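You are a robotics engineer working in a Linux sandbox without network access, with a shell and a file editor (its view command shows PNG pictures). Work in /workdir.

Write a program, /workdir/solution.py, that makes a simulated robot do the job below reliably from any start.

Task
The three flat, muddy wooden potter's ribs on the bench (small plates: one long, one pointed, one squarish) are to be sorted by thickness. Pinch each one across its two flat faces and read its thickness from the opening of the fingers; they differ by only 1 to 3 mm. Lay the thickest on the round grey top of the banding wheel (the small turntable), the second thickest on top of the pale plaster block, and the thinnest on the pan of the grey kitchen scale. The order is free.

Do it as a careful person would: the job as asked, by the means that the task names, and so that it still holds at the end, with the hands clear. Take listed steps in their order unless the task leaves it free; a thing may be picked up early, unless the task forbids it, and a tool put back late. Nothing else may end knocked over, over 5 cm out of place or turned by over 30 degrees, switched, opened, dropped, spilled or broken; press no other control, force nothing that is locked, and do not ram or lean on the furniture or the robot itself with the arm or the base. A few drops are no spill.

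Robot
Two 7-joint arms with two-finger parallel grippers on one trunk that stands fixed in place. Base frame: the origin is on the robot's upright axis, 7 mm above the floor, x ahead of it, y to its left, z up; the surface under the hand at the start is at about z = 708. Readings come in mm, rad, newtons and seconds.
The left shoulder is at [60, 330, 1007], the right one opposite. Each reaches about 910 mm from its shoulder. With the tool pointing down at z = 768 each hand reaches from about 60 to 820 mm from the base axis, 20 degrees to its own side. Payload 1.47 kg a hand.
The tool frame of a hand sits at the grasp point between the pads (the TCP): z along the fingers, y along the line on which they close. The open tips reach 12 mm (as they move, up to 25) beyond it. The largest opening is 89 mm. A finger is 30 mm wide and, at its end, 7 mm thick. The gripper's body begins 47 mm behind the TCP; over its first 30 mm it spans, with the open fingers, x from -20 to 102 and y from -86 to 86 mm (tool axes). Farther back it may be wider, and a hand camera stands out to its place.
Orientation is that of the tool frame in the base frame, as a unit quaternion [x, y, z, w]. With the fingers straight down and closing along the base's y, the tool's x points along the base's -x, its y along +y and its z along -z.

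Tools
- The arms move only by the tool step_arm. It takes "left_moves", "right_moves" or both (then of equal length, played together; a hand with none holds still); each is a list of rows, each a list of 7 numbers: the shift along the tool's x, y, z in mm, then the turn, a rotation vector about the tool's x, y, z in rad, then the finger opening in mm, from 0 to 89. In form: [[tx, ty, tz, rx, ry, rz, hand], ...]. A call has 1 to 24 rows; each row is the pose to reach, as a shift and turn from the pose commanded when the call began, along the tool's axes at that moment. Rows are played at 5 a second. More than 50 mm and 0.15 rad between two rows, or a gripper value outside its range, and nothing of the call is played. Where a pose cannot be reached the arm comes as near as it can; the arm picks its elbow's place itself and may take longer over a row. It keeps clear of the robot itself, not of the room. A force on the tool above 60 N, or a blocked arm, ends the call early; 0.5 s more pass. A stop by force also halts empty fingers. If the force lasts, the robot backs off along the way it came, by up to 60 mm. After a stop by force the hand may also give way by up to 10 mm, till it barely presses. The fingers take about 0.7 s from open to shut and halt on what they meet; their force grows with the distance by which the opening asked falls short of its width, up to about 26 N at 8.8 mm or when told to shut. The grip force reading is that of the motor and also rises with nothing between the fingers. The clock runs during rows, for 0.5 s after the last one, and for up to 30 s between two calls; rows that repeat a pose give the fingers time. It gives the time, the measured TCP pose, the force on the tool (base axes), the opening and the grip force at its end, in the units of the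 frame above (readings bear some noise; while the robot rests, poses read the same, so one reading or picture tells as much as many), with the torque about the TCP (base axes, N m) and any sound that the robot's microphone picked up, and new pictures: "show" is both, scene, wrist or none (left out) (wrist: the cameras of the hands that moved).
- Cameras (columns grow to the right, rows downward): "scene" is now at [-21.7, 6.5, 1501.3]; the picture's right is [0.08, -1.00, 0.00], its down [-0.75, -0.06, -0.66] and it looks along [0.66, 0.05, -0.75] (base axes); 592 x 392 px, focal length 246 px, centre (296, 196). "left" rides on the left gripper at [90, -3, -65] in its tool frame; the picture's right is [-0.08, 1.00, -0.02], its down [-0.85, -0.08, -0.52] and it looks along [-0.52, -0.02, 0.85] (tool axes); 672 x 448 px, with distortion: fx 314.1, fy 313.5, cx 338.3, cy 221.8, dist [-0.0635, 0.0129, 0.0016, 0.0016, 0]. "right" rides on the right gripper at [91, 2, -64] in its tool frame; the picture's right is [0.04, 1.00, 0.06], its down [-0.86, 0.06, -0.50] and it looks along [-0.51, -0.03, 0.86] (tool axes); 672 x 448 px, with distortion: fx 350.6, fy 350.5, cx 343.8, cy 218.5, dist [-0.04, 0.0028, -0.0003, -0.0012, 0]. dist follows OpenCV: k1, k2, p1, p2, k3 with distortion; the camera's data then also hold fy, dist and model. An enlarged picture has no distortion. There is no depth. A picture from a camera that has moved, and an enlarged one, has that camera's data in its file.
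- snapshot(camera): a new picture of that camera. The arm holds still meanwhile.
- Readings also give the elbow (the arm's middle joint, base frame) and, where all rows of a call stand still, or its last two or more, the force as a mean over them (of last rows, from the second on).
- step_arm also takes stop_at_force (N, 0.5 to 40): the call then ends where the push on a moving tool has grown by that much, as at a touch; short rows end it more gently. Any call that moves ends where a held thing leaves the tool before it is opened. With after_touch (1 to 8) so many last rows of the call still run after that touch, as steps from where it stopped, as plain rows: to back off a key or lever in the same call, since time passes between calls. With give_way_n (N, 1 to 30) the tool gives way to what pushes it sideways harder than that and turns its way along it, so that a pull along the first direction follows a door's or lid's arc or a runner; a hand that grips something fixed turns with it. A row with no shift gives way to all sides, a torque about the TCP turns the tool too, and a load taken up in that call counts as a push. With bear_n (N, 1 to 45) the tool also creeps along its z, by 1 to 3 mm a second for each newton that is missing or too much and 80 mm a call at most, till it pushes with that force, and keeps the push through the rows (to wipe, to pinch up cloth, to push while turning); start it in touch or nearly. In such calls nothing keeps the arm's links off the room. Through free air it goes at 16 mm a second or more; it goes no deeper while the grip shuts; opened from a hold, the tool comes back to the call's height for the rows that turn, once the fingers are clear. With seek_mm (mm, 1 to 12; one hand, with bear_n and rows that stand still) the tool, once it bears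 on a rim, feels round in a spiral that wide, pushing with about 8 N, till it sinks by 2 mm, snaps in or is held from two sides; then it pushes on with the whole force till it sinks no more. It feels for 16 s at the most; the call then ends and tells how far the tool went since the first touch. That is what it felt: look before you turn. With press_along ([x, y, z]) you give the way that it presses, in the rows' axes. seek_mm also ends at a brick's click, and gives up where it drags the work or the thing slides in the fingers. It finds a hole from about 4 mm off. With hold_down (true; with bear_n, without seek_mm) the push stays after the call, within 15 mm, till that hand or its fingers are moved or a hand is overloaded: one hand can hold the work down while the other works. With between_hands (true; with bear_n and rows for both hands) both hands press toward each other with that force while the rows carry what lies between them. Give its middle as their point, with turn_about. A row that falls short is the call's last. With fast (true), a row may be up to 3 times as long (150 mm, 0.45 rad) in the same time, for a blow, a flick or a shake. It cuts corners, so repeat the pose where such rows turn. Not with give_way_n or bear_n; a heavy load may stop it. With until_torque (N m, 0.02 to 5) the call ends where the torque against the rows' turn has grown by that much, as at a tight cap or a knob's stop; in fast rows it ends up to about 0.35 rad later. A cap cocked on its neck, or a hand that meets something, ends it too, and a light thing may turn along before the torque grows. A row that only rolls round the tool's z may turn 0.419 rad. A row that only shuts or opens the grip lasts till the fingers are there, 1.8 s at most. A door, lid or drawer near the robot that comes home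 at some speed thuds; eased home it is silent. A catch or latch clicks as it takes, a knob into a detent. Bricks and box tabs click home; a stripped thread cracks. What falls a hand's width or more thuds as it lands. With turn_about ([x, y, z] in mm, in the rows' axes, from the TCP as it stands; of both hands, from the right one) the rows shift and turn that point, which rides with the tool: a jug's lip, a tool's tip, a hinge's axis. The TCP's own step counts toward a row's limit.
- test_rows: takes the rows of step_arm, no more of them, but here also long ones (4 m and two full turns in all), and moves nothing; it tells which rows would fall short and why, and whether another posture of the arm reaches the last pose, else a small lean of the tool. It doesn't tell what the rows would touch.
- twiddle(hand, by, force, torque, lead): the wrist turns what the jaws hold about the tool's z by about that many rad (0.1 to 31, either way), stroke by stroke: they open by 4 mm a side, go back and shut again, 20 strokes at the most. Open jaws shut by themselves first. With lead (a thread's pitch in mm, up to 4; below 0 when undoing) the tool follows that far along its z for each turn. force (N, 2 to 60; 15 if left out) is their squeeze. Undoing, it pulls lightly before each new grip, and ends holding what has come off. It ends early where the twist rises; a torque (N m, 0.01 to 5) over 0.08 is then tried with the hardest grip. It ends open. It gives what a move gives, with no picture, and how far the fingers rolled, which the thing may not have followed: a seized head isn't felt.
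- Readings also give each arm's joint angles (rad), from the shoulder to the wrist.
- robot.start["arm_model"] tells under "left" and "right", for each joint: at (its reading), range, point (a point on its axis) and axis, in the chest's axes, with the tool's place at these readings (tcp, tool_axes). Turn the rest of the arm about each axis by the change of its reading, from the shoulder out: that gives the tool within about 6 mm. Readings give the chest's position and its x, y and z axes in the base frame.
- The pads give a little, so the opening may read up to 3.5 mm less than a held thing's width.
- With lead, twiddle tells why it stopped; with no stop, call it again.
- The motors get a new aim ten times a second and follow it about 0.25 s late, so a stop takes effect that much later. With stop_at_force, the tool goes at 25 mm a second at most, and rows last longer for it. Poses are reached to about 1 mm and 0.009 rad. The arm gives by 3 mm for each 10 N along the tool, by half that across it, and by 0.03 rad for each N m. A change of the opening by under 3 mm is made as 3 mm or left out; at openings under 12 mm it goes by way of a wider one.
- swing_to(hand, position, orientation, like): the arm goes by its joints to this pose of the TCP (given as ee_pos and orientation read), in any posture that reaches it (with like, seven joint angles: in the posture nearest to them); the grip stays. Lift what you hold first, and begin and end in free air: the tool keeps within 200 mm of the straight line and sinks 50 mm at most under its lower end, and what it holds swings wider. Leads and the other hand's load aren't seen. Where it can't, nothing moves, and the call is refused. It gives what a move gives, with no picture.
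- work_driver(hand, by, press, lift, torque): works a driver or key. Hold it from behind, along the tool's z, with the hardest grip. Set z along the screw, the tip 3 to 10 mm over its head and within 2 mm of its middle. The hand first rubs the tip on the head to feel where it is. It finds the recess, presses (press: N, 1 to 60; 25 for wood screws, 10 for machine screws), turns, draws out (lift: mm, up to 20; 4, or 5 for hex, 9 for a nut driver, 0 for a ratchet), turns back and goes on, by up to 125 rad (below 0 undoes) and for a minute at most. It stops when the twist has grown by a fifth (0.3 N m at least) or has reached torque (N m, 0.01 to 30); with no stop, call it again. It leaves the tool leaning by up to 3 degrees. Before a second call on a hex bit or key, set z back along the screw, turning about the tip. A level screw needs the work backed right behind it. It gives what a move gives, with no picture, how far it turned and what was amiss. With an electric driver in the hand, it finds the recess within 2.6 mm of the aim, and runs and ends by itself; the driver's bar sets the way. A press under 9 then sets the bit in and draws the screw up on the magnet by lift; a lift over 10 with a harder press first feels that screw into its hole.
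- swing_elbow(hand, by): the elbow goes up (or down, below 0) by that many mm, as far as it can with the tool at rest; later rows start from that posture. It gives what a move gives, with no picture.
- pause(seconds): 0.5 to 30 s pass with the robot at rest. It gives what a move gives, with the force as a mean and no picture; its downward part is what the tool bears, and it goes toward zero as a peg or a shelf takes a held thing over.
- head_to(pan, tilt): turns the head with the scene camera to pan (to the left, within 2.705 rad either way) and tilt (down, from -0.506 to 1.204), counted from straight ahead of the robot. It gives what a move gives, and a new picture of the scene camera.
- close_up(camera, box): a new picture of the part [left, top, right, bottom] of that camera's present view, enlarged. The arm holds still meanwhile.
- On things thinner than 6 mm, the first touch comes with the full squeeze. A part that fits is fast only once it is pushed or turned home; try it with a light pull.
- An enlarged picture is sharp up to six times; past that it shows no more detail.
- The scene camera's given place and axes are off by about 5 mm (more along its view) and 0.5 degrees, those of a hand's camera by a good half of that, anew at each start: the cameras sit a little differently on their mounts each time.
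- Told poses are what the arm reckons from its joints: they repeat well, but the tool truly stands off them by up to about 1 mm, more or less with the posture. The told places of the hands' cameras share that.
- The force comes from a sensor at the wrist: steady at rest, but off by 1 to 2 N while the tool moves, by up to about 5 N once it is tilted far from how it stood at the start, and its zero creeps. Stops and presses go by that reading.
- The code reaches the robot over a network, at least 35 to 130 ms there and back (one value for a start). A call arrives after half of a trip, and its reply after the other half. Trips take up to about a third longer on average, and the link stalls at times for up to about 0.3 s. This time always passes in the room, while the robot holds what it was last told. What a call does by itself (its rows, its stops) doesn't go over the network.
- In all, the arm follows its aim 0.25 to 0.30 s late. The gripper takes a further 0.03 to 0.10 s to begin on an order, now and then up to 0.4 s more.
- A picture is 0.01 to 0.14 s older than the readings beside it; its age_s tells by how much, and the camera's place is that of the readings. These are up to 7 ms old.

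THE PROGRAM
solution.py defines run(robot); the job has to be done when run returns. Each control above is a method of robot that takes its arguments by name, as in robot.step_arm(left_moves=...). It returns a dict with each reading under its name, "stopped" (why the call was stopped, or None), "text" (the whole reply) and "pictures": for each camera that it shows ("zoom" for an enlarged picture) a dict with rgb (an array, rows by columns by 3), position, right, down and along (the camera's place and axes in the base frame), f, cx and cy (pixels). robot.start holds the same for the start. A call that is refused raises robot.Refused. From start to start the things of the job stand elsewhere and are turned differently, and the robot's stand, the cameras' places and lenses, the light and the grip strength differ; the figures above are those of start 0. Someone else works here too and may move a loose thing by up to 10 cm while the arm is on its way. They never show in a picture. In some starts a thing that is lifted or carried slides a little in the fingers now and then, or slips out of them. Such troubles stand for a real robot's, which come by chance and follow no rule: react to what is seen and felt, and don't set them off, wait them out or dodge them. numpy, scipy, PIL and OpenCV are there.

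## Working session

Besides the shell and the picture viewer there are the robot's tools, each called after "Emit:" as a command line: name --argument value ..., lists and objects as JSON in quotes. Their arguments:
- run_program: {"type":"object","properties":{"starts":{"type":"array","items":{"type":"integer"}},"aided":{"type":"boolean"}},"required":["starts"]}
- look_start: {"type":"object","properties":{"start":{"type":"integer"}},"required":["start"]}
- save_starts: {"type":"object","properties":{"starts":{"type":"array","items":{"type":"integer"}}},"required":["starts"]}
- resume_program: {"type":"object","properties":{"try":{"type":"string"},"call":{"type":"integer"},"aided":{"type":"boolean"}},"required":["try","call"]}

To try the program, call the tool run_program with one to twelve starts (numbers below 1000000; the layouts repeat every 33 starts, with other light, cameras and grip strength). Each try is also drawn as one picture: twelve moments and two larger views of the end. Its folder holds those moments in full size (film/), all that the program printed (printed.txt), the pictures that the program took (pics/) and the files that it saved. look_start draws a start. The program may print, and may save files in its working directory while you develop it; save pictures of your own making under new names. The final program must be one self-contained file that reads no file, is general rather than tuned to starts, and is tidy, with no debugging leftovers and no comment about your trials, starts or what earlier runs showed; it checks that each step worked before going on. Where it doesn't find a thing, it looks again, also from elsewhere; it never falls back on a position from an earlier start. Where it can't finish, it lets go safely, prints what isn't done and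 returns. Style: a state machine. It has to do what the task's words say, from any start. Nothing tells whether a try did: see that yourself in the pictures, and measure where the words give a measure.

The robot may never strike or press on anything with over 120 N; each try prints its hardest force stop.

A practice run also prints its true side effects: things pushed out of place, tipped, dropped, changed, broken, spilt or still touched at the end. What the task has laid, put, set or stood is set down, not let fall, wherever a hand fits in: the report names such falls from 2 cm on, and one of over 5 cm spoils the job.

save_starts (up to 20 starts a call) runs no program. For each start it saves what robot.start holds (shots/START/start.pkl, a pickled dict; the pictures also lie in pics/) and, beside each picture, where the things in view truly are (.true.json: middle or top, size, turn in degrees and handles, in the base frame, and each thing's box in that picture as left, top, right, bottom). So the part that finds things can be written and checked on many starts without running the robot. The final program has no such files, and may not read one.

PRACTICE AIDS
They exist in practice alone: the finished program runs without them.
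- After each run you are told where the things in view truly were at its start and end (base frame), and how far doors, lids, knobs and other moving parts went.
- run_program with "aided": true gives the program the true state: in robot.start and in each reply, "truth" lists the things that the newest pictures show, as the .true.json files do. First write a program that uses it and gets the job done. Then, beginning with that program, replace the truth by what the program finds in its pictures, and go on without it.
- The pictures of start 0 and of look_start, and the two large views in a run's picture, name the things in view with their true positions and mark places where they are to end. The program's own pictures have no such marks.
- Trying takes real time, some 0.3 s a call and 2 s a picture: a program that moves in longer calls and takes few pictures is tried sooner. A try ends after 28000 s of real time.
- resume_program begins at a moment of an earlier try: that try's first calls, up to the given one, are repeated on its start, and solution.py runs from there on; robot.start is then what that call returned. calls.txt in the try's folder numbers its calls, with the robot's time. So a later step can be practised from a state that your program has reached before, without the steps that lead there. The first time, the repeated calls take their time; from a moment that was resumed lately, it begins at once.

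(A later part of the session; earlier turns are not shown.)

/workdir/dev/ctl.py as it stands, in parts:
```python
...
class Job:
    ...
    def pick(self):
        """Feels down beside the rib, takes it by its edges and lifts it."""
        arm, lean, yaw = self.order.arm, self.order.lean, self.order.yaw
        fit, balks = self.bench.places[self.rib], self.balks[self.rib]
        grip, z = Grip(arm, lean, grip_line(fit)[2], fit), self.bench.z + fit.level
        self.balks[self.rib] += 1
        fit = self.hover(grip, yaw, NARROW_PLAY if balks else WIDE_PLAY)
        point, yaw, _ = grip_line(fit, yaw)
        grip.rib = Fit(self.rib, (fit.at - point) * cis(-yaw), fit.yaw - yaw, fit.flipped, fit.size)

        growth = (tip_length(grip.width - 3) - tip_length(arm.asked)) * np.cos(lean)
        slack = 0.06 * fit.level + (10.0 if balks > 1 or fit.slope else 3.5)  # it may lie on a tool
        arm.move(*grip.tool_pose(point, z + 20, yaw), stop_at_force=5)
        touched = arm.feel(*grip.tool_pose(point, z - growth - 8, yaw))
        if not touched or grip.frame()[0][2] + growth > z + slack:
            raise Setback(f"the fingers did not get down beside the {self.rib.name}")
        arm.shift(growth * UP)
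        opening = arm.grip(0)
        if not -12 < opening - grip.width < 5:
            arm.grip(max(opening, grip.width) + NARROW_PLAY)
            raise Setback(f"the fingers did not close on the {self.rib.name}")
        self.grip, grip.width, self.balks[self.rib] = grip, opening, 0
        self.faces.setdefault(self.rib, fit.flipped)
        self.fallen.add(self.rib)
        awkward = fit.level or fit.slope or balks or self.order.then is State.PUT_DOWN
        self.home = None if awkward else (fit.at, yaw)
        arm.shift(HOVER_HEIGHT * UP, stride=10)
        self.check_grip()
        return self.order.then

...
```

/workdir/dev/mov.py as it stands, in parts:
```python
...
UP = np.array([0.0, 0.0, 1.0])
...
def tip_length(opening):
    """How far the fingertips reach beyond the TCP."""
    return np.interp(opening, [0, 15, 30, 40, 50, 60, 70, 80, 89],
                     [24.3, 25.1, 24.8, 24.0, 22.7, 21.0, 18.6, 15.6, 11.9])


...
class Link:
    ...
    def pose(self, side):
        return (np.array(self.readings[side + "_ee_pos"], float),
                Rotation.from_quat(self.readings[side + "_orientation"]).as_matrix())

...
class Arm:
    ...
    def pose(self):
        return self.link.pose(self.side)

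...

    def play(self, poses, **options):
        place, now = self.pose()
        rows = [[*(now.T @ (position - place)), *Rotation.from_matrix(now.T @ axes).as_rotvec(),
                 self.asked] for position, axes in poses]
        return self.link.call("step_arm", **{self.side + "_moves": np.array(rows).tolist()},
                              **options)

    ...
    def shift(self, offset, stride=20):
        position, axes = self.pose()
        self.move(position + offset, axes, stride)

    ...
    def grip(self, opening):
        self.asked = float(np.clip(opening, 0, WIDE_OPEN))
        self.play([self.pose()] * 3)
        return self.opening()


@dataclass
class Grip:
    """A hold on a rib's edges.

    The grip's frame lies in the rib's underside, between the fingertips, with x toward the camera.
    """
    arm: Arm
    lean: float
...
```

```bash
cd /workdir; cat dev/vis.py; cat dev/dbg.py; cat build.sh lg.sh ln.sh st.py dev/rv.py
```

```text
"""Sorts three potter's ribs by thickness.

The left hand lifts each rib by its edges and hands it to the right one, which pinches it across
its flat faces and reads its opening. Then the ribs are laid, from thick to thin, on the banding
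wheel, the plaster block and the kitchen scale. Things are found by their outlines.
"""
from contextlib import suppress
from dataclasses import dataclass, replace
from enum import Enum, auto
from itertools import combinations, product

import cv2
import numpy as np
from scipy import ndimage, optimize
from scipy.spatial.transform import Rotation

# --------------------------------------------------------------------------- things
# Points of a plane are complex numbers x + iy in mm; a turn is a product with cis(angle).


def cis(angle):
    return np.exp(1j * angle)


def flat(point):
    return complex(point[0], point[1])


def lifted(point, z):
    point = np.asarray(point)
    return np.stack([point.real, point.imag, np.full(point.shape, z, float)], -1)


def contour(points, kind=np.int32):
    return np.stack([points.real, points.imag], -1).astype(kind)


def wrap(angle):
    return (angle + np.pi) % (2 * np.pi) - np.pi


def circle(radius, middle=0):
    return middle + radius * cis(np.arange(72) * np.pi / 36)


def rounded_box(length, width, radius, middle=0):
    corners = [complex(a * (length / 2 - radius), b * (width / 2 - radius))
               for a, b in ((1, 1), (-1, 1), (-1, -1), (1, -1))]
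    return np.concatenate([middle + corner + radius * cis((k + np.linspace(0, 1, 5)) * np.pi / 2)
                           for k, corner in enumerate(corners)])


def rim_samples(polygon, spacing):
    """Evenly spaced points on a counter-clockwise polygon, and its outward normals there."""
    sides = np.roll(polygon, -1) - polygon
    ends = np.cumsum(abs(sides))
    way = np.arange(spacing / 2, ends[-1], spacing)
    k = np.searchsorted(ends, way)
    along = sides[k] / abs(sides[k])
    return polygon[k] + sides[k] + (way - ends[k]) * along, -1j * along


class Shape:
    """A thing's top face, its height and the depth of the side wall under the face.

    Its tint is +1 if it is more orange than the bench, -1 if it is greyer. Marks are further
    lines on the face. A ringed face is round, and its lines count however faint they are.
    """

    def __init__(self, name, outline, height, tint, wall=None, marks=(), two_sided=False,
                 ringed=False):
        self.name, self.height, self.tint, self.wall = name, height, tint, wall or height
        self.outline, self.ringed = np.array(outline, complex), ringed
        self.radius = abs(self.outline).max()
        self.faces = (False, True) if two_sided else (False,)
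        self.yaws = [0.0] if ringed else np.arange(0, 2 * np.pi, 6 / self.radius)
        self.sizes = (1.02,) if self.radius < 55 else (0.97, 1.03)
        samples = [rim_samples(line, 2.0) for line in (self.outline, *marks)]
        self.points, self.normals = (np.concatenate(part) for part in zip(*samples))
        self.on_rim = np.arange(len(self.points)) < len(samples[0][0])

    def agreement(self, edges, tints, normals, tint_weight):
        """How well edges and changes of tint agree with lines that have these normals."""
        if self.ringed:
            edges = edges / (abs(edges) + 0.01)
        back, tint = np.conj(normals), self.tint * tint_weight
        return ((edges * back ** 2).real - tint * (tints * back).real) / (1 + abs(tint))


RIB_HEIGHT = 6.0  # rough, for seeing and gripping only
RIBS = (
    Shape("long rib", [-29.1 - 29.3j, 13.9 - 8.2j, 45.4 + 0.4j, 30.1 + 25.7j, -34.1 + 4.8j,
                       -39.6 - 3.5j], RIB_HEIGHT, 1, two_sided=True),
    Shape("pointed rib", [-24.3 + 11.5j, 4.1 - 42.9j, 33.1 - 16.3j, 5.1 + 24.4j, -31.2 + 43.1j],
          RIB_HEIGHT, 1, two_sided=True),
    Shape("squarish rib", [-32.1 - 16.9j, 5.6 - 35.3j, 44.1 - 1j, 39.3 + 14.8j, -6.1 + 27.2j,
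                           -36.9 + 27.7j], RIB_HEIGHT, 1, two_sided=True),
)
WHEEL = Shape("banding wheel", circle(107), 81.0, -1, wall=14,
              marks=[circle(radius) for radius in (15, 25, 35, 45, 55, 65, 80)], ringed=True)
BLOCK_TOP = np.array([-7 - 58.9j, 43.5 - 33.2j, 21.4 + 51.1j, -28.5 + 42.4j, -48.5 + 23.2j])
BLOCK = Shape("plaster block", BLOCK_TOP, 34.0, 0, marks=[BLOCK_TOP], two_sided=True)
TARE_BUTTON = -102 - 54j
SCALE = Shape("kitchen scale", rounded_box(213, 165, 18, -18), 18.0, -1, wall=4,  # pan at 0
              marks=[rounded_box(24, 59, 1, -102), circle(9, TARE_BUTTON)] * 2)
STANDS = (WHEEL, BLOCK, SCALE)  # for the ribs from thick to thin
LEEWAY = {WHEEL: 45.0, BLOCK: 0.0, SCALE: 25.0}  # how far from the middle a rib may be laid


@dataclass
class Fit:
    """Where a shape lies in a plane, and how well the picture bears that out (0 to 1)."""
    shape: Shape
    at: complex
    yaw: float
    flipped: bool = False
    size: float = 1.0
    level: float = 0.0  # height of what it lies on, over the plane
    score: float = 0.0
    slope: complex = 0j  # points uphill, if it leans on something

    def turned(self, vectors):
        return (np.conj(vectors) if self.flipped else vectors) * cis(self.yaw)

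    def turned_like(self, other, tolerance):
        return len(self.shape.yaws) == 1 or (self.flipped == other.flipped
                                             and abs(wrap(self.yaw - other.yaw)) < tolerance)

    def lies_like(self, other):
        return abs(self.at - other.at) < 8 and self.turned_like(other, 0.12)

    def rises(self, points):
        return (self.turned(points) * np.conj(self.slope)).real

    def placed(self, points):
        return self.at + self.size * self.turned(points) - self.rises(points) * self.slope / 2

    def top(self):
        return self.level + self.shape.height

    def mirrored(self):
        return replace(self, at=np.conj(self.at), yaw=-self.yaw, flipped=not self.flipped)

    def outline(self):
        return self.placed(self.shape.outline)[::-1 if self.flipped else 1]

    def depth_of(self, point):
        """How far inside the outline a point lies; below zero outside."""
        return cv2.pointPolygonTest(contour(self.outline(), np.float32),
                                    (float(point.real), float(point.imag)), True)


# --------------------------------------------------------------------------- seeing


def sample(field, cells):
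    return ndimage.map_coordinates(field, [cells.imag, cells.real], order=1)


def project(picture, points):
    rays = points - np.asarray(picture["position"])
    depth = np.maximum(rays @ picture["along"], 1.0)
    x, y = rays @ picture["right"] / depth, rays @ picture["down"] / depth
    if picture.get("dist") is not None:
        k1, k2, p1, p2, k3 = picture["dist"]
        r2 = np.minimum(x * x + y * y, 2.5)
        gain = 1 + r2 * (k1 + r2 * (k2 + r2 * k3))
        x, y = (x * gain + 2 * p1 * x * y + p2 * (r2 + 2 * x * x),
                y * gain + 2 * p2 * x * y + p1 * (r2 + 2 * y * y))
    return np.stack([picture["cx"] + picture["f"] * x,
                     picture["cy"] + picture.get("fy", picture["f"]) * y], -1)


class View:
    """Pictures from one camera place, laid out on a plane, with the direction of their edges."""

    def __init__(self, pictures, low, high, step, origin, axes=np.eye(3)):
        self.low, self.step, self.origin, self.axes = low, step, origin, axes
        self.tint_weight = 0.4  # 0 where things are not seen against the bench
        eye = axes.T @ (np.asarray(pictures[0]["position"]) - origin)
        self.foot, self.eye_height = flat(eye), eye[2]
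        self.grid = (np.arange(low.real, high.real, step)[None, :]
                     + 1j * np.arange(low.imag, high.imag, step)[:, None])
        points = origin + lifted(self.grid, 0) @ axes.T
        self.colour = np.zeros((*self.grid.shape, 3), np.float32)
        slopes = np.zeros((*self.grid.shape, 3), np.complex64)
        best = np.full(self.grid.shape, 4.0)
        for picture in pictures:
            pixels = project(picture, points).astype(np.float32)
            margin = np.minimum(pixels, picture["rgb"].shape[1::-1] - pixels).min(-1)
            red, green, blue = cv2.split(np.log(picture["rgb"].astype(np.float32) + 15))
            colour = cv2.merge([(red + green + blue) / 3, 1.5 * (red - blue), 2 * (red - green)])
            colour = cv2.remap(colour, pixels - 0.5, None, cv2.INTER_LINEAR,
                               borderMode=cv2.BORDER_REPLICATE)
            colour = cv2.GaussianBlur(colour, (0, 0), 0.9)
            slope = cv2.Sobel(colour, -1, 1, 0) + 1j * cv2.Sobel(colour, -1, 0, 1)
            use = margin > best
            best[use], self.colour[use], slopes[use] = margin[use], colour[use], slope[use] / 8
        self.seen = best > 4
        self.contrast = abs(slopes[..., 0]) / step
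        energy = abs(slopes) ** 2
        self.sharp = ((slopes ** 2).sum(-1) / self.yardstick(energy.sum(-1)),
                      slopes[..., 1] / np.sqrt(self.yardstick(energy[..., 1])))
        self.soft = tuple(ndimage.gaussian_filter(field, 1.5 / step) for field in self.sharp)

    def yardstick(self, energy):
        """What an edge is weighed against: itself, the strongest one beside it, and the grain."""
        grain = np.median(energy[self.seen]) if self.seen.any() else 1.0
        strongest = ndimage.maximum_filter(energy, 5)
        return 0.7 * energy + 0.3 * strongest + 3 * grain + 1e-6

    def spread(self, height):
        """How much larger a face at this height appears on the plane."""
        return self.eye_height / (self.eye_height - height)

    def cells(self, points, heights=0.0):
        """The cells on which points at these heights appear."""
        return (self.foot + (points - self.foot) * self.spread(heights) - self.low) / self.step

    def hide(self, corners):
        """Leaves out what a convex body with these corners covers."""
        x, y, heights = ((corners - self.origin) @ self.axes).T
        clear = np.ones(self.grid.shape, np.uint8)
        cv2.fillConvexPoly(clear, cv2.convexHull(contour(self.cells(x + 1j * y, heights))), 0)
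        self.seen &= clear > 0
        for field in self.sharp + self.soft:
            field *= clear

    def silhouette(self, fit):
        """The cells on which a thing's silhouette falls, and its outward normals there."""
        shape = fit.shape
        points, normals = fit.placed(shape.points), fit.turned(shape.normals)
        wall_shows = shape.on_rim & (((points - self.foot) * np.conj(normals)).real < 0)
        rises = fit.rises(shape.points)
        heights = fit.top() - shape.wall * wall_shows + rises - rises.min()
        return self.cells(points, heights), normals

    def share_seen(self, fit):
        return sample(self.seen.astype(np.float32), self.silhouette(fit)[0]).mean()

    def improve(self, fit, fields):
        def varied(x):
            turn, growth, *slope = x[2:] / fit.shape.radius
            return replace(fit, at=fit.at + complex(*x[:2]), yaw=fit.yaw + turn,
                           size=fit.size + growth, slope=fit.slope + 3 * complex(*slope))

        def cost(x):
            trial = varied(x)
            cells, normals = self.silhouette(trial)
            edges, tints = (sample(field, cells) for field in fields)
            weights = self.tint_weight * fit.shape.on_rim
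            return (5 * max(0.0, abs(trial.size - 1) - 0.09, abs(trial.slope) - 0.6)
                    - fit.shape.agreement(edges, tints, normals, weights).mean())

        count = 6 if fit.slope else 4
        simplex = 1.5 * np.eye(count + 1, count, -1)
        found = optimize.minimize(cost, simplex[0], method="Nelder-Mead",
                                  options=dict(initial_simplex=simplex, xatol=0.1, fatol=1e-3))
        handicap = 0.07 if fit.slope else 0.0  # a free slope fits anything a little better
        return replace(varied(found.x), score=-float(found.fun) - handicap)

    def refine(self, fit):
        """The best fit near a given one."""
        return self.improve(self.improve(fit, self.soft),
                            self.soft if fit.shape.ringed else self.sharp)

    def leaning(self, fit):
        """The best fit near a given one for a thing that leans on something."""
        return max((self.refine(replace(fit, slope=slope)) for slope in circle(0.3)[::12]),
                   key=lambda trial: trial.score)

    def scan(self, trials, middle, radius):
        """Slides each trial over the plane within a circle; gives its best few places."""
        cell, bins = 2.0, 48
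        shape, skip = trials[0].shape, round(cell / self.step)
        spread = self.spread(trials[0].top())
        places = self.foot + (self.grid[::skip, ::skip] - self.foot) / spread
        inside = abs(places - middle) < radius
        if not inside.any():
            return []
        window = ndimage.find_objects(inside.astype(int))[0]
        places, inside = places[window], inside[window]
        rows, columns = places.shape
        pad = int(1.1 * shape.radius * spread / cell)
        padded = tuple(slice(part.start, part.stop + 2 * pad) for part in window)
        edges, tints = (np.pad(field[::skip, ::skip], pad)[padded] for field in self.soft)
        votes = [shape.agreement(edges, tints, normal, self.tint_weight)
                 for normal in cis(2 * np.pi * np.arange(bins) / bins)]
        votes = [cv2.dilate(vote.astype(np.float32), None) for vote in votes]
        few = slice(None, None, max(1, len(shape.points) // (300 if shape.ringed else 70)))
        peaks = []
        for trial in trials:
            offsets = np.round(trial.placed(shape.points[few]) * spread / cell) + pad * (1 + 1j)
            turns = np.round(np.angle(trial.turned(shape.normals[few])) * bins / (2 * np.pi))
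            total = np.where(inside, 0, -1e3).astype(np.float32)
            for x, y, k in np.array([offsets.real, offsets.imag, turns], int).T:
                total += votes[k][y:y + rows, x:x + columns]
            for _ in range(3):
                y, x = np.unravel_index(np.argmax(total), total.shape)
                if total[y, x] > 0:
                    peaks.append(replace(trial, at=places[y, x], score=total[y, x]))
                total[max(0, y - 15):y + 15, max(0, x - 15):x + 15] = 0
        return peaks

    def find(self, shape, middle, radius, level=0.0, like=None):
        """The likely places of a shape, best first; with like, only those turned much like it."""
        trials = [Fit(shape, 0j, yaw, flipped, size, level)
                  for flipped in shape.faces for yaw in shape.yaws for size in shape.sizes]
        if like is not None:
            trials = [trial for trial in trials if trial.turned_like(like, 0.7)]
        chosen = []
        for peak in sorted(self.scan(trials, middle, radius), key=lambda fit: -fit.score):
            near = [fit for fit in chosen if abs(peak.at - fit.at) < 25]
            if len(near) < 3 and not any(peak.turned_like(fit, 0.3) for fit in near):
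                chosen.append(peak)
            if len(chosen) >= (16 if radius > 200 else 5):
                break
        return sorted(map(self.refine, chosen), key=lambda fit: -fit.score)

    def find_again(self, known, radius, loose):
        """The best fit near where a thing was before; a loose one may have turned, or may lean."""
        def merit(fit):
            return fit.score - 0.36 * abs(fit.at - known.at) / radius

        fits = [self.refine(known), *self.find(known.shape, known.at, radius, known.level, known)]
        if loose and max(fit.score for fit in fits) < 0.75:
            fits += self.find(known.shape, known.at, radius, known.level)
            fits += [self.leaning(fit) for fit in sorted(fits, key=merit)[-4:]]
        return max(fits, key=merit)

    def busy(self):
        """The cells that show edges of things (not specks of mud), or no bench at all."""
        labels, _ = ndimage.label(ndimage.binary_dilation(self.contrast > 0.04, iterations=2))
        long = np.array([False] + [max(labels[box].shape) * self.step > 45
                                   for box in ndimage.find_objects(labels)])
        light = self.colour[..., 0]
        return long[labels] | (light < np.median(light[self.seen]) - 0.7) | ~self.seen


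# ---- development hooks
import pickle as _pk, time as _tm, traceback as _tb
_LOG=open('log.txt','w'); _V=[]; _J=[]
def _L(*a): _LOG.write(" ".join(map(str,a))+"\n"); _LOG.flush()
def _f(f): return '%s(%.1f,%.1f) yaw%.0f%s sz%.2f lv%.0f s%.2f'%(f.shape.name[:5],f.at.real,f.at.imag,np.degrees(wrap(f.yaw)),'F' if f.flipped else '',f.size,f.level,f.score)
_call=Link.call; _n=[0]; _T={}
def _c(self,control,**k):
    r=_call(self,control,**k); _n[0]+=1
    h=k.get('hand') or ('left' if 'left_moves' in k else 'right')
    if 'left_ee_pos' in r:
        _L('  #%d %.1f %s %s'%(_n[0],r['t'],control,h[0]),r[h+'_ee_pos'],'op',r[h+'_opening'],'F',r[h+'_force'],'g',r[h+'_grip_force'],'q3 %.2f q7 %.2f'%(r[h+'_joint angles'][2],r[h+'_joint angles'][6]),(r['stopped'] or '')[:110],[ (a,b) for a,b in r.items() if 'sound' in a or 'hear' in a] or '')
    for t in r.get('truth',[]):
        if 'rib' in t['name'] or 'block' in t['name']:
            v=(t.get('centre'),t.get('yaw'),t.get('tilt'))
            if _T.get(t['name'])!=v: _T[t['name']]=v; _L('     TRUE',t['name'][:6],*v)
    return r
Link.call=_c
_vi=View.__init__
def _v(self,pictures,*a):
    _vi(self,pictures,*a); self.rec=dict(n=_n[0],pics=[{**p,'rgb':cv2.imencode('.png',p['rgb'])[1]} for p in pictures],args=a,finds=[]); _V.append(self.rec)
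View.__init__=_v
_fi=View.find
def _fd(self,shape,middle,radius,level=0.0,like=None):
    F=_fi(self,shape,middle,radius,level,like); d=lambda f:(f.at,f.yaw,f.flipped,f.size,f.level,f.score)
    self.rec['finds'].append((shape.name,middle,radius,level,like and d(like),[d(f) for f in F]))
    o=[f for f in F if abs(f.at-F[0].at)>12 or not f.turned_like(F[0],.2)]
    if F and (F[0].score>.4 or len(self.rec['pics'])==1): _L('    find v%d r%d'%(len(_V)-1,radius),_f(F[0]),'next %.2f'%o[0].score if o else '','share %.2f -> %.2f'%(self.share_seen(F[0]),F[0].score/max(.2,self.share_seen(F[0]))) if level<0 else '')
    return F
View.find=_fd
def _w(name):
    m=getattr(Job,name)
    def g(self):
        _L('==',name,self.rib and self.rib.name,self.order and (self.order.arm.side,self.order.lean),'bench %.1f'%self.bench.z,'cpu %.0f'%_tm.process_time())
        try: r=m(self)
        except Setback as e: _L('!! SETBACK',e); raise
        if name in('survey','search','touch_bench','inspect'): _L('   places',[_f(f) for f in self.bench.places.values()])
        return r
    setattr(Job,name,g)
for _s in State: _w(_s.name.lower())
_run=run
def run(robot):
    try: _run(robot)
    except BaseException: print(_tb.format_exc()[-700:])
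    finally: _pk.dump(_V,open('views.pkl','wb'))
_fa=View.find_again
def _fa2(self,known,radius,loose):
    f=_fa(self,known,radius,loose); _L('    again',_f(f),'slope %.2f'%abs(f.slope),'d %.1f'%abs(f.at-known.at)); return f
View.find_again=_fa2
cd /workdir; P="dev/vis.py dev/mov.py dev/ctl.py"; if [ "$1" = final ]; then cat $P > solution.py; else cat $P dev/dbg.py $1 > solution.py; fi; python3 -m py_compile solution.py
# usage: lg.sh rundir pattern before after [max]
grep -m${5:-1} -B$3 -A$4 "$2" runs/$1/log.txt | sed 's/ F \[[^]]*\]//; s/q3.*q7 [-0-9.]*//; s/step_arm//; s/stopped in row/stop/' | cut -c1-${W:-90}
# usage: ln.sh rundir from,to
sed -n "$2p" runs/$1/log.txt | grep -v -e "find v" -e PRINT -e places | sed 's/q3 [-0-9.]* //; s/step_arm//; s/stopped in row/stop/' | cut -c1-${W:-130}
# compact story of runs: python3 st.py 011
import sys,glob,re
for d in sorted(glob.glob(f'runs/{sys.argv[1]}*')):
    out=[]
    for n,l in enumerate(open(d+'/log.txt'),1):
        m=re.match(r"== (pick|drag|push) (\w)\w+ rib \('(\w)\w+', ([\d.]+)",l)
        if m: out.append('%s-%s:%s%s'%m.groups())
        elif l.startswith('== search'): out.append('SEARCH')
        elif l.startswith('== approach'): out.append('.')
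        elif l.startswith('== measure'): out.append('M')
        elif l.startswith('== put_down'): out.append('put')
        elif l.startswith('!!'):
            t=l[11:].strip().replace('the ','').replace('is not where it was','gone').replace('fingers did not ','no ')
            if 'held thing left' in t: t='SLIP'
            out.append(('\n  ' if 'TEST' in t else '')+'[%d %s]'%(n,t[:44]))
    print(d,' '.join(out))
# replay helpers for views.pkl
import pickle,sys,glob
from vis import *
SH={s.name:s for s in RIBS+STANDS}
def load(d): return pickle.load(open(glob.glob(f'/workdir/runs/{d}/views.pkl')[0],'rb'))
def pics(r): return [{**p,'rgb':cv2.imdecode(p['rgb'],1)} for p in r['pics']]
def view(r): return View(pics(r),*r['args'])
def img(V,r):
    origin=r['args'][3]; axes=r['args'][4] if len(r['args'])>4 else np.eye(3)
    out=np.zeros((*V.grid.shape,3),np.uint8); best=np.zeros(V.grid.shape)
    for p in pics(r):
        px=project(p,origin+lifted(V.grid,0)@axes.T).astype(np.float32); m=np.minimum(px,p['rgb'].shape[1::-1]-px).min(-1); u=m>best
        out[u]=cv2.remap(p['rgb'],px-.5,None,cv2.INTER_LINEAR)[u]; best[u]=m[u]
    return out
def draw(im,V,f,col=(255,0,0),k=1):
    p=(V.foot+(f.outline()-V.foot)*V.spread(f.level+f.shape.height)-V.low)/V.step
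    cv2.polylines(im,[(np.c_[p.real+.5,p.imag+.5]*k*16-8).astype(np.int32)],True,col,1,cv2.LINE_AA,4)
def fs(f): return '%s(%.1f,%.1f) yaw%.0f%s sz%.2f lv%.0f s%.2f'%(f.shape.name[:5],f.at.real,f.at.imag,np.degrees(wrap(f.yaw)),'F' if f.flipped else '',f.size,f.level,f.score)
def refind(V,q):
    n,m,rad,lv,like,_=q
    return V.find(SH[n],m,rad,lv,like and Fit(SH[n],*like))
if __name__=='__main__':
    # usage: rv.py run:view ...  -> /workdir/a.png (picture | plane with fit)
    rows=[]
    for a in sys.argv[1:]:
        d,i=a.split(':'); r=load(d)[int(i)]; V=view(r); im=img(V,r)
        for q in r['finds']:
            if q[5] and q[5][0][5]>.25: draw(im,V,Fit(SH[q[0]],*q[5][0]),(0,0,255))
        im=im.transpose(1,0,2)[::-1,::-1]; H=330 if len(sys.argv)>2 else 700
        p=pics(r)[0]['rgb']
        rows.append(np.hstack([cv2.resize(p,(H*3//2,H),interpolation=cv2.INTER_AREA),cv2.resize(im,(H,H),interpolation=cv2.INTER_AREA)]) if len(r['pics'])==1 or len(sys.argv)>2 else im)
    if len(rows)>2:
        if len(rows)%2: rows.append(rows[0]*0)
        rows=[np.hstack(rows[i:i+2]) for i in range(0,len(rows),2)]
    cv2.imwrite('/workdir/a.png',np.vstack(rows)[...,::-1])
```

```bash
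cd /workdir; python3 st.py 019_start23 | cut -c1-2500; sh ln.sh 019_start23 430,505; ls runs/019_start23; cat runs/019_start23/printed.txt | head -20
```

```text
runs/019_start23 . . pick-l:l0.0 [53 SLIP] . . pick-l:l0.0 [100 SLIP] . . . pick-p:l0.0 M put . . pick-s:l0.0 M put . pick-l:l0.0 [285 SLIP] . . pick-l:l0.0 M put [362 SLIP] . . pick-p:r0.0 [415 SLIP] . . pick-s:r0.0 [465 no close on squarish rib] . pick-s:r0.0 [502 no get down beside squarish rib] . . . pick-l:l0.0 [566 SLIP] . . pick-p:r0.0 [612 SLIP] . . pick-p:r0.0 . . pick-s:r0.0 [720 no close on squarish rib] . . push-s:l0.0 . . . pick-l:l0.0 . pick-s:r0.0 [880 no close on squarish rib] . . . pick-s:r0.0 [933 no get down beside squarish rib] . . pick-s:r0.0 [984 no close on squarish rib] . . push-s:l0.0 . pick-s:r0.0 [1083 no close on squarish rib] . pick-s:r0.0 [1126 no get down beside squarish rib] . . pick-s:r0.0 [1179 no close on squarish rib] . . push-s:l0.0 . . pick-s:r0.0 [1285 no close on squarish rib] . . pick-s:r0.0 [1334 no get down beside squarish rib] . pick-s:r0.0 [1380 no close on squarish rib] . . push-s:l0.0 . . pick-s:r0.0 [1485 no close on squarish rib] . . pick-s:r0.0 [1533 no get down beside squarish rib] . pick-s:r0.0 [1579 no close on squarish rib] . . push-s:l0.0 . pick-s:r0.0 [1680 no close on squarish rib] . pick-s:r0.0 [1723 no get down beside squarish rib] . . pick-s:r0.0 [1774 no close on squarish rib] . . push-s:l0.0 . pick-s:r0.0 [1875 no close on squarish rib] . pick-s:r0.0 [1918 no get down beside squarish rib] . . pick-s:r0.0 [1969 no close on squarish rib] . . push-s:l0.0 [2049 what is left to do is out of sight or out of] [2070 what is left to do is out of sight or out of]
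== plan pointed rib ('right', 0.0) bench 724.0 cpu 55
== inspect pointed rib ('right', 0.0) bench 724.0 cpu 55
  #243 409.5  r [280.2, -570.7, 1022.2] op 88.8 F [0.3, 0.2, 0.1] g 0.1 q7 0.01  
  #244 411.3 swing_to r [362.7, -330.5, 927.1] op 88.8 F [0.4, -0.3, 0.3] g 0.1 q7 0.00  
== plan pointed rib ('right', 0.0) bench 724.0 cpu 56
== approach pointed rib ('right', 0.0) bench 724.0 cpu 56
  #246 414.8 swing_to r [360.5, 136.9, 868.6] op 88.8 F [0.1, 0.0, 0.3] g 0.0 q7 -1.59  
    again point(363.5,151.3) yaw-151 sz1.02 lv0 s0.89 slope 0.00 d 14.6
== plan pointed rib ('right', 0.0) bench 724.0 cpu 56
== inspect squarish rib ('right', 0.0) bench 724.0 cpu 56
  #248 417.9 swing_to r [618.2, -124.5, 912.4] op 88.8 F [-0.1, -0.1, 0.2] g 0.1 q7 -0.01  
== plan squarish rib ('right', 0.0) bench 724.0 cpu 57
== approach squarish rib ('right', 0.0) bench 724.0 cpu 57
  #250 421.4 swing_to r [317.6, 15.3, 868.5] op 88.8 F [0.2, 0.1, 0.3] g 0.0 q7 1.46  
    again squar(314.8,19.7) yaw171 sz0.98 lv0 s0.88 slope 0.00 d 5.4
== pick squarish rib ('right', 0.0) bench 724.0 cpu 57
  #252 423.0  r [315.8, 22.2, 815.5] op 76.0 F [0.2, 0.2, 0.3] g 0.0 q7 1.48  
  #253 425.5  r [316.0, 21.0, 771.0] op 76.0 F [0.2, 0.1, 0.2] g 0.1 q7 1.51  
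    again squar(317.6,18.1) yaw171 sz0.94 lv0 s0.85 slope 0.00 d 3.2
  #255 426.7  r [318.4, 20.0, 765.6] op 76.0 F [0.1, 0.2, 0.4] g 0.0 q7 1.51  
  #256 429.8  r [319.6, 20.5, 741.2] op 76.0 F [0.6, 0.0, 1.0] g 0.4 q7 1.52 stop 13 (right hand): the force on the tool changed b
  #257 430.7  r [319.1, 20.1, 746.6] op 76.0 F [0.1, 0.0, 0.2] g 0.0 q7 1.52  
  #258 433.2  r [319.6, 21.2, 753.3] op 0.0 F [-2.9, -3.9, 14.8] g 22.1 q7 1.52  
     TRUE square [316.0, 30.0, 727.0] 171.0 0
  #259 435.7  r [319.3, 21.0, 753.1] op 65.6 F [0.2, 0.2, 0.1] g 0.0 q7 1.52  
!! SETBACK the fingers did not close on the squarish rib
== recover squarish rib ('right', 0.0) bench 724.0 cpu 57
  #260 436.9 pause r [319.3, 21.0, 753.1] op 65.6 F [0.2, 0.1, 0.1] g 0.1 q7 1.52  
  #261 438.2  r [319.1, 20.2, 786.7] op 65.6 F [0.1, 0.1, 0.2] g 0.0 q7 1.50  
  #262 440.1  r [319.8, 19.3, 894.8] op 65.6 F [0.2, 0.3, 0.2] g 0.2 q7 1.45  
== survey squarish rib ('right', 0.0) bench 724.0 cpu 57
  #263 443.5 swing_to r [280.7, -569.5, 1022.3] op 65.6 F [0.4, 0.3, 0.2] g 0.1 q7 0.01  
  #264 444.6 head_to r [280.7, -569.5, 1022.4] op 65.6 F [0.3, 0.4, 0.3] g 0.1 q7 0.01  
== plan squarish rib ('right', 0.0) bench 724.0 cpu 64
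== inspect squarish rib ('right', 0.0) bench 724.0 cpu 64
  #269 453.8  r [280.7, -569.5, 1022.3] op 88.8 F [0.3, 0.4, 0.3] g 0.0 q7 0.01  
  #270 456.8 swing_to r [618.9, -124.9, 913.2] op 88.8 F [0.1, 0.1, -0.2] g 0.2 q7 0.00  
== plan squarish rib ('right', 0.0) bench 724.0 cpu 65
== approach squarish rib ('right', 0.0) bench 724.0 cpu 65
  #272 461.3 swing_to r [318.6, 15.0, 868.0] op 88.8 F [0.1, 0.3, 0.2] g 0.2 q7 1.46  
    again squar(315.0,20.0) yaw171 sz0.98 lv0 s0.88 slope 0.00 d 5.3
== pick squarish rib ('right', 0.0) bench 724.0 cpu 65
  #274 462.9  r [315.8, 22.6, 815.7] op 65.6 F [0.2, 0.1, 0.2] g 0.1 q7 1.48  
  #275 465.4  r [315.5, 21.3, 770.9] op 65.6 F [0.1, -0.1, 0.1] g 0.1 q7 1.52  
    again squar(317.7,18.9) yaw171 sz0.94 lv0 s0.86 slope 0.00 d 2.9
  #277 466.6  r [319.3, 21.0, 765.5] op 65.6 F [0.1, 0.2, 0.2] g 0.0 q7 1.52  
  #278 469.2  r [319.3, 21.3, 748.6] op 65.6 F [0.1, -0.3, 0.9] g 0.1 q7 1.54 stop 10 (right hand): the force on the tool changed 
!! SETBACK the fingers did not get down beside the squarish rib
== recover squarish rib ('right', 0.0) bench 724.0 cpu 66
  #279 470.3 pause r [319.4, 21.7, 748.9] op 65.6 F [0.2, 0.4, 0.9] g 0.3 q7 1.54  
  #280 471.6  r [318.6, 21.2, 788.7] op 65.6 F [0.3, 0.2, 0.3] g 0.0 q7 1.50  
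calls.txt
film
film.png
log.txt
pics
printed.txt
solution.py
views.pkl
HAND_OVER: stopped in row 19 (left hand): the held thing left the tool; the commanded pose is now the measured one
HAND_OVER: stopped in row 10 (left hand): the held thing left the tool; the commanded pose is now the measured one
Across the pointed rib the fingers read 6.1 mm.
Across the squarish rib the fingers read 5.1 mm.
HAND_OVER: stopped in row 5 (left hand): the held thing left the tool; the commanded pose is now the measured one
Across the long rib the fingers read 8.0 mm.
PUT_DOWN: stopped in row 4 (left hand): the held thing left the tool; the commanded pose is now the measured one
DELIVER: stopped in row 3 (right hand): the held thing left the tool; the commanded pose is now the measured one
PICK: the fingers did not close on the squarish rib
PICK: the fingers did not get down beside the squarish rib
DELIVER: stopped in row 4 (left hand): the held thing left the tool; the commanded pose is now the measured one
PICK: stopped in row 3 (right hand): the held thing left the tool; the commanded pose is now the measured one
PICK: the fingers did not close on the squarish rib
PICK: the fingers did not close on the squarish rib
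PICK: the fingers did not get down beside the squarish rib
PICK: the fingers did not close on the squarish rib
PICK: the fingers did not close on the squarish rib
PICK: the fingers did not get down beside the squarish rib
PICK: the fingers did not close on the squarish rib
PICK: the fingers did not close on the squarish rib
```

```bash
cd /workdir; for r in 708,720 868,880 921,933 972,984 1071,1083; do W=120 sh ln.sh 019_start23 $r; done; grep -n -A14 "== pick squarish rib ('left" runs/019_start23/log.txt | cut -c1-140 | head -16
```

```text
    again squar(322.3,30.0) yaw171 sz0.98 lv0 s0.89 slope 0.00 d 0.6
== pick squarish rib ('right', 0.0) bench 724.0 cpu 96
  #378 629.8  r [323.5, 31.7, 815.9] op 65.6 F [-0.2, 0.8, 0.0] g 0.0 q7 -1.66  
  #379 632.3  r [323.5, 32.5, 770.5] op 65.6 F [-0.1, 0.7, 0.3] g 0.0 q7 -1.63  
    again squar(319.8,31.8) yaw171 sz0.94 lv0 s0.88 slope 0.00 d 3.1
  #381 633.5  r [320.1, 33.8, 766.3] op 65.6 F [0.0, 0.7, 0.2] g 0.1 q7 -1.62  
  #382 635.9  r [321.2, 34.4, 748.8] op 65.6 F [-0.2, 0.8, 0.8] g 0.1 q7 -1.60 stop 9 (right hand): the force on the too
  #383 636.8  r [321.3, 33.4, 751.0] op 65.6 F [0.0, 0.6, 0.2] g 0.1 q7 -1.60  
  #384 638.5  r [321.1, 34.1, 753.3] op 0.0 F [-0.5, -0.1, 3.6] g 22.3 q7 -1.60  
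  #385 640.4  r [321.0, 33.6, 751.8] op 65.3 F [-0.3, 0.6, 0.0] g 0.0 q7 -1.61  
!! SETBACK the fingers did not close on the squarish rib
    again squar(349.9,58.1) yaw147 sz0.97 lv0 s0.87 slope 0.00 d 0.6
== pick squarish rib ('right', 0.0) bench 724.0 cpu 118
  #454 763.9  r [351.4, 58.8, 815.4] op 74.9 F [0.0, 0.8, 0.3] g 0.1 q7 -1.27  
  #455 766.4  r [351.9, 59.6, 770.9] op 74.9 F [0.1, 0.8, 0.2] g 0.1 q7 -1.26  
    again squar(348.3,60.7) yaw147 sz0.94 lv0 s0.87 slope 0.00 d 3.0
  #457 767.6  r [350.0, 62.0, 765.9] op 74.9 F [-0.1, 0.8, 0.3] g 0.1 q7 -1.25  
  #458 770.8  r [350.4, 62.0, 741.6] op 74.9 F [0.4, 0.5, 0.8] g 0.3 q7 -1.25 stop 13 (right hand): the force on the too
  #459 771.7  r [349.8, 62.0, 746.5] op 74.9 F [0.0, 0.7, 0.1] g 0.0 q7 -1.25  
  #460 773.6  r [351.3, 63.6, 753.3] op 0.0 F [-3.2, -1.9, 13.0] g 21.9 q7 -1.26  
     TRUE square [342.0, 59.0, 727.0] 148.0 0
  #461 775.7  r [351.5, 63.5, 753.3] op 65.9 F [0.0, 0.8, 0.4] g 0.1 q7 -1.26  
!! SETBACK the fingers did not close on the squarish rib
== plan squarish rib ('right', 0.0) bench 724.0 cpu 128
== approach squarish rib ('right', 0.0) bench 724.0 cpu 128
  #478 806.0 swing_to r [337.8, 50.1, 868.3] op 88.8 F [-0.2, 0.8, -0.1] g 0.1 q7 1.87  
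    again squar(337.5,50.0) yaw148 sz0.98 lv0 s0.86 slope 0.00 d 0.4
== pick squarish rib ('right', 0.0) bench 724.0 cpu 128
  #480 807.6  r [339.2, 51.1, 815.4] op 65.9 F [-0.2, 0.5, 0.0] g 0.1 q7 1.86  
  #481 810.1  r [339.2, 51.5, 770.9] op 65.9 F [-0.1, 0.6, 0.1] g 0.0 q7 1.87  
    again squar(339.5,47.8) yaw147 sz0.94 lv0 s0.82 slope 0.00 d 2.9
  #483 811.2  r [341.6, 49.5, 766.2] op 65.9 F [-0.1, 0.8, 0.2] g 0.1 q7 1.87  
  #484 814.0  r [341.8, 49.2, 748.1] op 65.9 F [-0.3, 0.7, 0.9] g 0.5 q7 1.85 stop 10 (right hand): the force on the too
!! SETBACK the fingers did not get down beside the squarish rib
    again squar(348.1,56.4) yaw148 sz0.98 lv0 s0.88 slope 0.00 d 0.3
== pick squarish rib ('right', 0.0) bench 724.0 cpu 137
  #501 842.2  r [350.2, 57.9, 815.6] op 65.9 F [-0.6, 0.9, 0.1] g 0.0 q7 -1.29  
  #502 844.7  r [349.9, 57.8, 771.0] op 65.9 F [-0.3, 0.7, 0.0] g 0.1 q7 -1.29  
    again squar(346.9,58.9) yaw147 sz0.94 lv0 s0.88 slope 0.00 d 2.8
  #504 845.9  r [349.0, 60.3, 765.8] op 65.9 F [-0.3, 0.9, -0.1] g 0.1 q7 -1.28  
  #505 848.4  r [348.3, 60.4, 748.7] op 65.9 F [-0.3, 0.7, 0.7] g 0.0 q7 -1.28 stop 9 (right hand): the force on the too
  #506 849.3  r [348.2, 60.5, 751.0] op 65.9 F [-0.3, 0.6, 0.2] g 0.1 q7 -1.28  
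  #507 851.2  r [347.8, 60.2, 753.2] op 0.0 F [-2.3, -0.2, 5.1] g 22.3 q7 -1.28  
  #508 853.5  r [347.5, 60.4, 753.1] op 65.6 F [-0.3, 0.8, 0.2] g 0.1 q7 -1.28  
!! SETBACK the fingers did not close on the squarish rib
    again squar(353.0,73.4) yaw151 sz0.98 lv0 s0.87 slope 0.00 d 7.9
== pick squarish rib ('right', 0.0) bench 724.0 cpu 156
  #544 923.9  r [354.7, 74.9, 815.9] op 75.5 F [0.0, 0.7, -0.2] g 0.1 q7 1.82  
  #545 926.6  r [354.6, 74.2, 771.1] op 75.5 F [-0.2, 0.6, 0.3] g 0.2 q7 1.82  
    again squar(355.0,71.1) yaw151 sz0.94 lv0 s0.85 slope 0.00 d 3.1
  #547 928.6  r [357.0, 73.5, 764.5] op 75.5 F [0.0, 0.8, 0.3] g 0.1 q7 1.82  
  #548 931.7  r [357.0, 73.0, 741.3] op 75.5 F [-0.5, 0.2, 1.3] g 0.0 q7 1.82 stop 12 (right hand): the force on the too
  #549 932.5  r [356.6, 72.7, 746.2] op 75.5 F [-0.2, 0.5, 0.1] g 0.0 q7 1.82  
  #550 934.4  r [356.7, 74.6, 753.1] op 0.0 F [-4.1, -3.0, 14.5] g 22.3 q7 1.82  
  #551 937.2  r [356.5, 74.4, 753.2] op 65.9 F [-0.2, 0.7, 0.1] g 0.1 q7 1.82  
!! SETBACK the fingers did not close on the squarish rib
203:== pick squarish rib ('left', 0.0) bench 724.0 cpu 28
204-  #112 191.9 step_arm l [320.5, 29.3, 815.6] op 78.1 F [-0.9, -0.1, 0.1] g 0.0 q3 0.04 q7 0.35  
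205-  #113 194.4 step_arm l [320.8, 29.0, 770.2] op 78.1 F [0.2, -0.2, 0.6] g 0.1 q3 0.04 q7 0.36  
206-    find v19 r30 squar(318.6,27.2) yaw171 sz1.01 lv0 s0.86 next 0.25 
207-    again squar(318.6,27.2) yaw171 sz1.01 lv0 s0.86 slope 0.00 d 0.7
208-  #115 195.6 step_arm l [319.7, 29.2, 765.8] op 78.1 F [0.3, 0.4, -0.3] g 0.0 q3 0.04 q7 0.35  
209-  #116 198.7 step_arm l [319.8, 29.0, 740.5] op 78.1 F [0.0, -0.3, 1.4] g 0.2 q3 0.04 q7 0.36 stopped in row 12 (left hand): the force o
210-  #117 199.6 step_arm l [319.7, 29.3, 745.7] op 78.1 F [-0.2, -0.4, -0.3] g 0.1 q3 0.04 q7 0.36  
211-  #118 201.8 step_arm l [319.9, 29.1, 746.0] op 57.9 F [-0.4, -0.2, -0.3] g 27.9 q3 0.04 q7 0.36  
212-     TRUE square [317.0, 30.0, 727.0] 171.0 0
213-  #119 203.1 step_arm l [319.6, 29.6, 771.0] op 57.9 F [-0.1, -0.4, 0.3] g 28.0 q3 0.04 q7 0.36  
214-     TRUE square [317.0, 30.0, 752.0] 171.0 0
215-    find v20 r30 squar(1.1,-1.5) yaw-160 sz1.00 lv0 s0.71 next 0.23 
216-    again squar(1.1,-1.5) yaw-160 sz1.00 lv0 s0.71 slope 0.00 d 1.4
217-== hand_over squarish rib ('left', 0.0) bench 724.0 cpu 29
```

```bash
cd /workdir; sed -n 448,460p runs/019_start23/log.txt | grep "find v"; sed -n 1065,1083p runs/019_start23/log.txt | grep "find v"
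```

```text
    find v41 r60 squar(314.8,19.7) yaw171 sz0.98 lv0 s0.88 next 0.26 
    find v42 r30 squar(317.6,18.1) yaw171 sz0.94 lv0 s0.85 next 0.17 
    find v106 r700 kitch(657.4,-103.5) yaw5 sz1.00 lv0 s0.78 next 0.33 
    find v106 r35 kitch(657.4,-103.5) yaw5 sz1.00 lv0 s0.78 next 0.27 
    find v107 r60 squar(353.0,73.4) yaw151 sz0.98 lv0 s0.87 next 0.16 
    find v108 r30 squar(355.0,71.1) yaw151 sz0.94 lv0 s0.85 next 0.17 
```

```bash
cd /workdir
python3 - <<'E'
import re
s=open('dev/mov.py').read()
s=s.replace('''    def play(self, poses, **options):
        place, now = self.pose()
        rows = [[*(now.T @ (position - place)), *Rotation.from_matrix(now.T @ axes).as_rotvec(),
                 self.asked] for position, axes in poses]
''','''    def play(self, poses, openings=None, **options):
        place, now = self.pose()
        openings = [self.asked] * len(poses) if openings is None else openings
        rows = [[*(now.T @ (position - place)), *Rotation.from_matrix(now.T @ axes).as_rotvec(),
                 opening] for (position, axes), opening in zip(poses, openings)]
''')
s=s.replace('''        self.play([self.pose()] * 3)
        return self.opening()
''','''        self.play([self.pose()] * 3)
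        return self.opening()

    def gather(self, width):
        """Shuts on a flat thing, rising as the fingers lengthen, so that their tips stay level."""
        position, axes = self.pose()
        openings = np.arange(self.asked - 4, width - 2, -4).repeat(2)
        rises = (tip_length(self.asked) - tip_length(openings)) * axes[2, 2]
        self.play([(position + rise * UP, axes) for rise in rises], openings)
        return self.grip(0)
''')
open('dev/mov.py','w').write(s)
s=open('dev/ctl.py').read()
s=s.replace('''        growth = (tip_length(grip.width - 3) - tip_length(arm.asked)) * np.cos(lean)
        slack = 0.06 * fit.level + (10.0 if balks > 1 or fit.slope else 3.5)''','''        growth = (tip_length(grip.width) - tip_length(arm.asked)) * np.cos(lean)
        slack = 0.06 * fit.level + (10.0 if balks > 1 or fit.slope else 3.0)''')
s=s.replace('''        arm.shift(growth * UP)
        opening = arm.grip(0)
''','''        opening = arm.gather(grip.width)
''')
open('dev/ctl.py','w').write(s)
E
sh build.sh; awk 'length>100' dev/{vis,mov,ctl}.py; grep -n "gather" solution.py
```

```text
551:    def gather(self, width):
1298:        opening = arm.gather(grip.width)
```

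Emit:
run_program --starts '[23]' --aided true

```text
start 23: the program ran to its end; ended at 616 s after 372 calls; force stops 0; side effects: none; picture: runs/020_start23/film.png
truly, at the start (base frame, mm): long wooden rib middle [378.0, 251.0, 728.0], turned -51.0 degrees; banding wheel top [717.0, 136.0, 805.0], turned -99.0 degrees; pointed wooden rib middle [361.0, 140.0, 727.0], turned 8.0 degrees; plaster block middle [404.0, -323.0, 741.0], turned -8.0 degrees; square wooden rib middle [316.0, 30.0, 727.0], turned 172.0 degrees; kitchen scale pan top [656.0, -97.0, 742.0], turned -85.0 degrees; calliper leg middle [512.0, 117.0, 733.0], turned to 0.0 degrees (shut 0.0, open 70.0); kitchen scale tare button middle [558.0, -161.0, 743.0], slid to -0.0 (shut 0.0, open 2.0); lid callipers middle [541.0, 84.0, 727.0], turned -117.0 degrees; middle-sized clay ball middle [608.0, 346.0, 755.0]; kitchen scale middle [638.0, -99.0, 733.0], turned -85.0 degrees; banding wheel top middle [717.0, 136.0, 797.0], turned to -0.0 degrees (shut 0.0, open 360.0); banding wheel middle [717.0, 136.0, 749.0], turned -99.0 degrees; small clay ball middle [726.0, 320.0, 752.0]; top bench drawer middle [441.0, 223.0, 584.0], slid to 0.0 (shut 0.0, open 360.0); red glaze brush middle [624.0, -398.0, 731.0], turned -10.0 degrees
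truly, at the end (base frame, mm): long wooden rib middle [720.0, 139.0, 809.0], turned 143.0 degrees; banding wheel top [717.0, 136.0, 805.0], turned -99.0 degrees; pointed wooden rib middle [410.0, -320.0, 761.0], turned 161.0 degrees; plaster block middle [404.0, -323.0, 741.0], turned -8.0 degrees; square wooden rib middle [646.0, -100.0, 745.0], turned -138.0 degrees; kitchen scale pan top [656.0, -97.0, 742.0], turned -85.0 degrees; wet clay dab middle [533.0, 645.0, 737.0]; muddy round sponge middle [565.0, 574.0, 736.0]
truly, parts that move: calliper leg turns from 0 (shut) to 70 (open) degrees: 0 at the start, 0 to 0 on the way, 0 at the end; kitchen scale tare button slides from 0 (shut) to 2 (open) mm: -0 at the start, -0 to -0 on the way, -0 at the end; banding wheel top turns from 0 (shut) to 360 (open) degrees: -0 at the start, -0 to 0.4 on the way, 0.4 at the end; top bench drawer slides from 0 (shut) to 360 (open) mm: 0 at the start, 0 to 0 on the way, 0 at the end; left cupboard door turns from 0 (shut) to 100 (open) degrees: 0 at the start, 0 to 0 on the way, 0 at the end; middle bench drawer slides from 0 (shut) to 360 (open) mm: 0 at the start, 0 to 0 on the way, 0 at the end
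PICK: the long rib is not where it was
Across the long rib the fingers read 8.0 mm.
Across the pointed rib the fingers read 6.1 mm.
PICK: stopped in row 3 (left hand): the held thing left the tool; the commanded pose is now the measured one
HAND_OVER: stopped in row 1 (left hand): the held thing left the tool; the commanded pose is now the measured one
Across the squarish rib the fingers read 5.1 mm.
DELIVER: stopped in row 4 (right hand): the held thing left the tool; the commanded pose is now the measured one
DELIVER: stopped in row 4 (left hand): the held thing left the tool; the commanded pose is now the measured one
PICK: stopped in row 3 (right hand): the held thing left the tool; the commanded pose is now the measured one
The long rib lies on the banding wheel.
The pointed rib lies on the plaster block.
The squarish rib lies on the kitchen scale.
```

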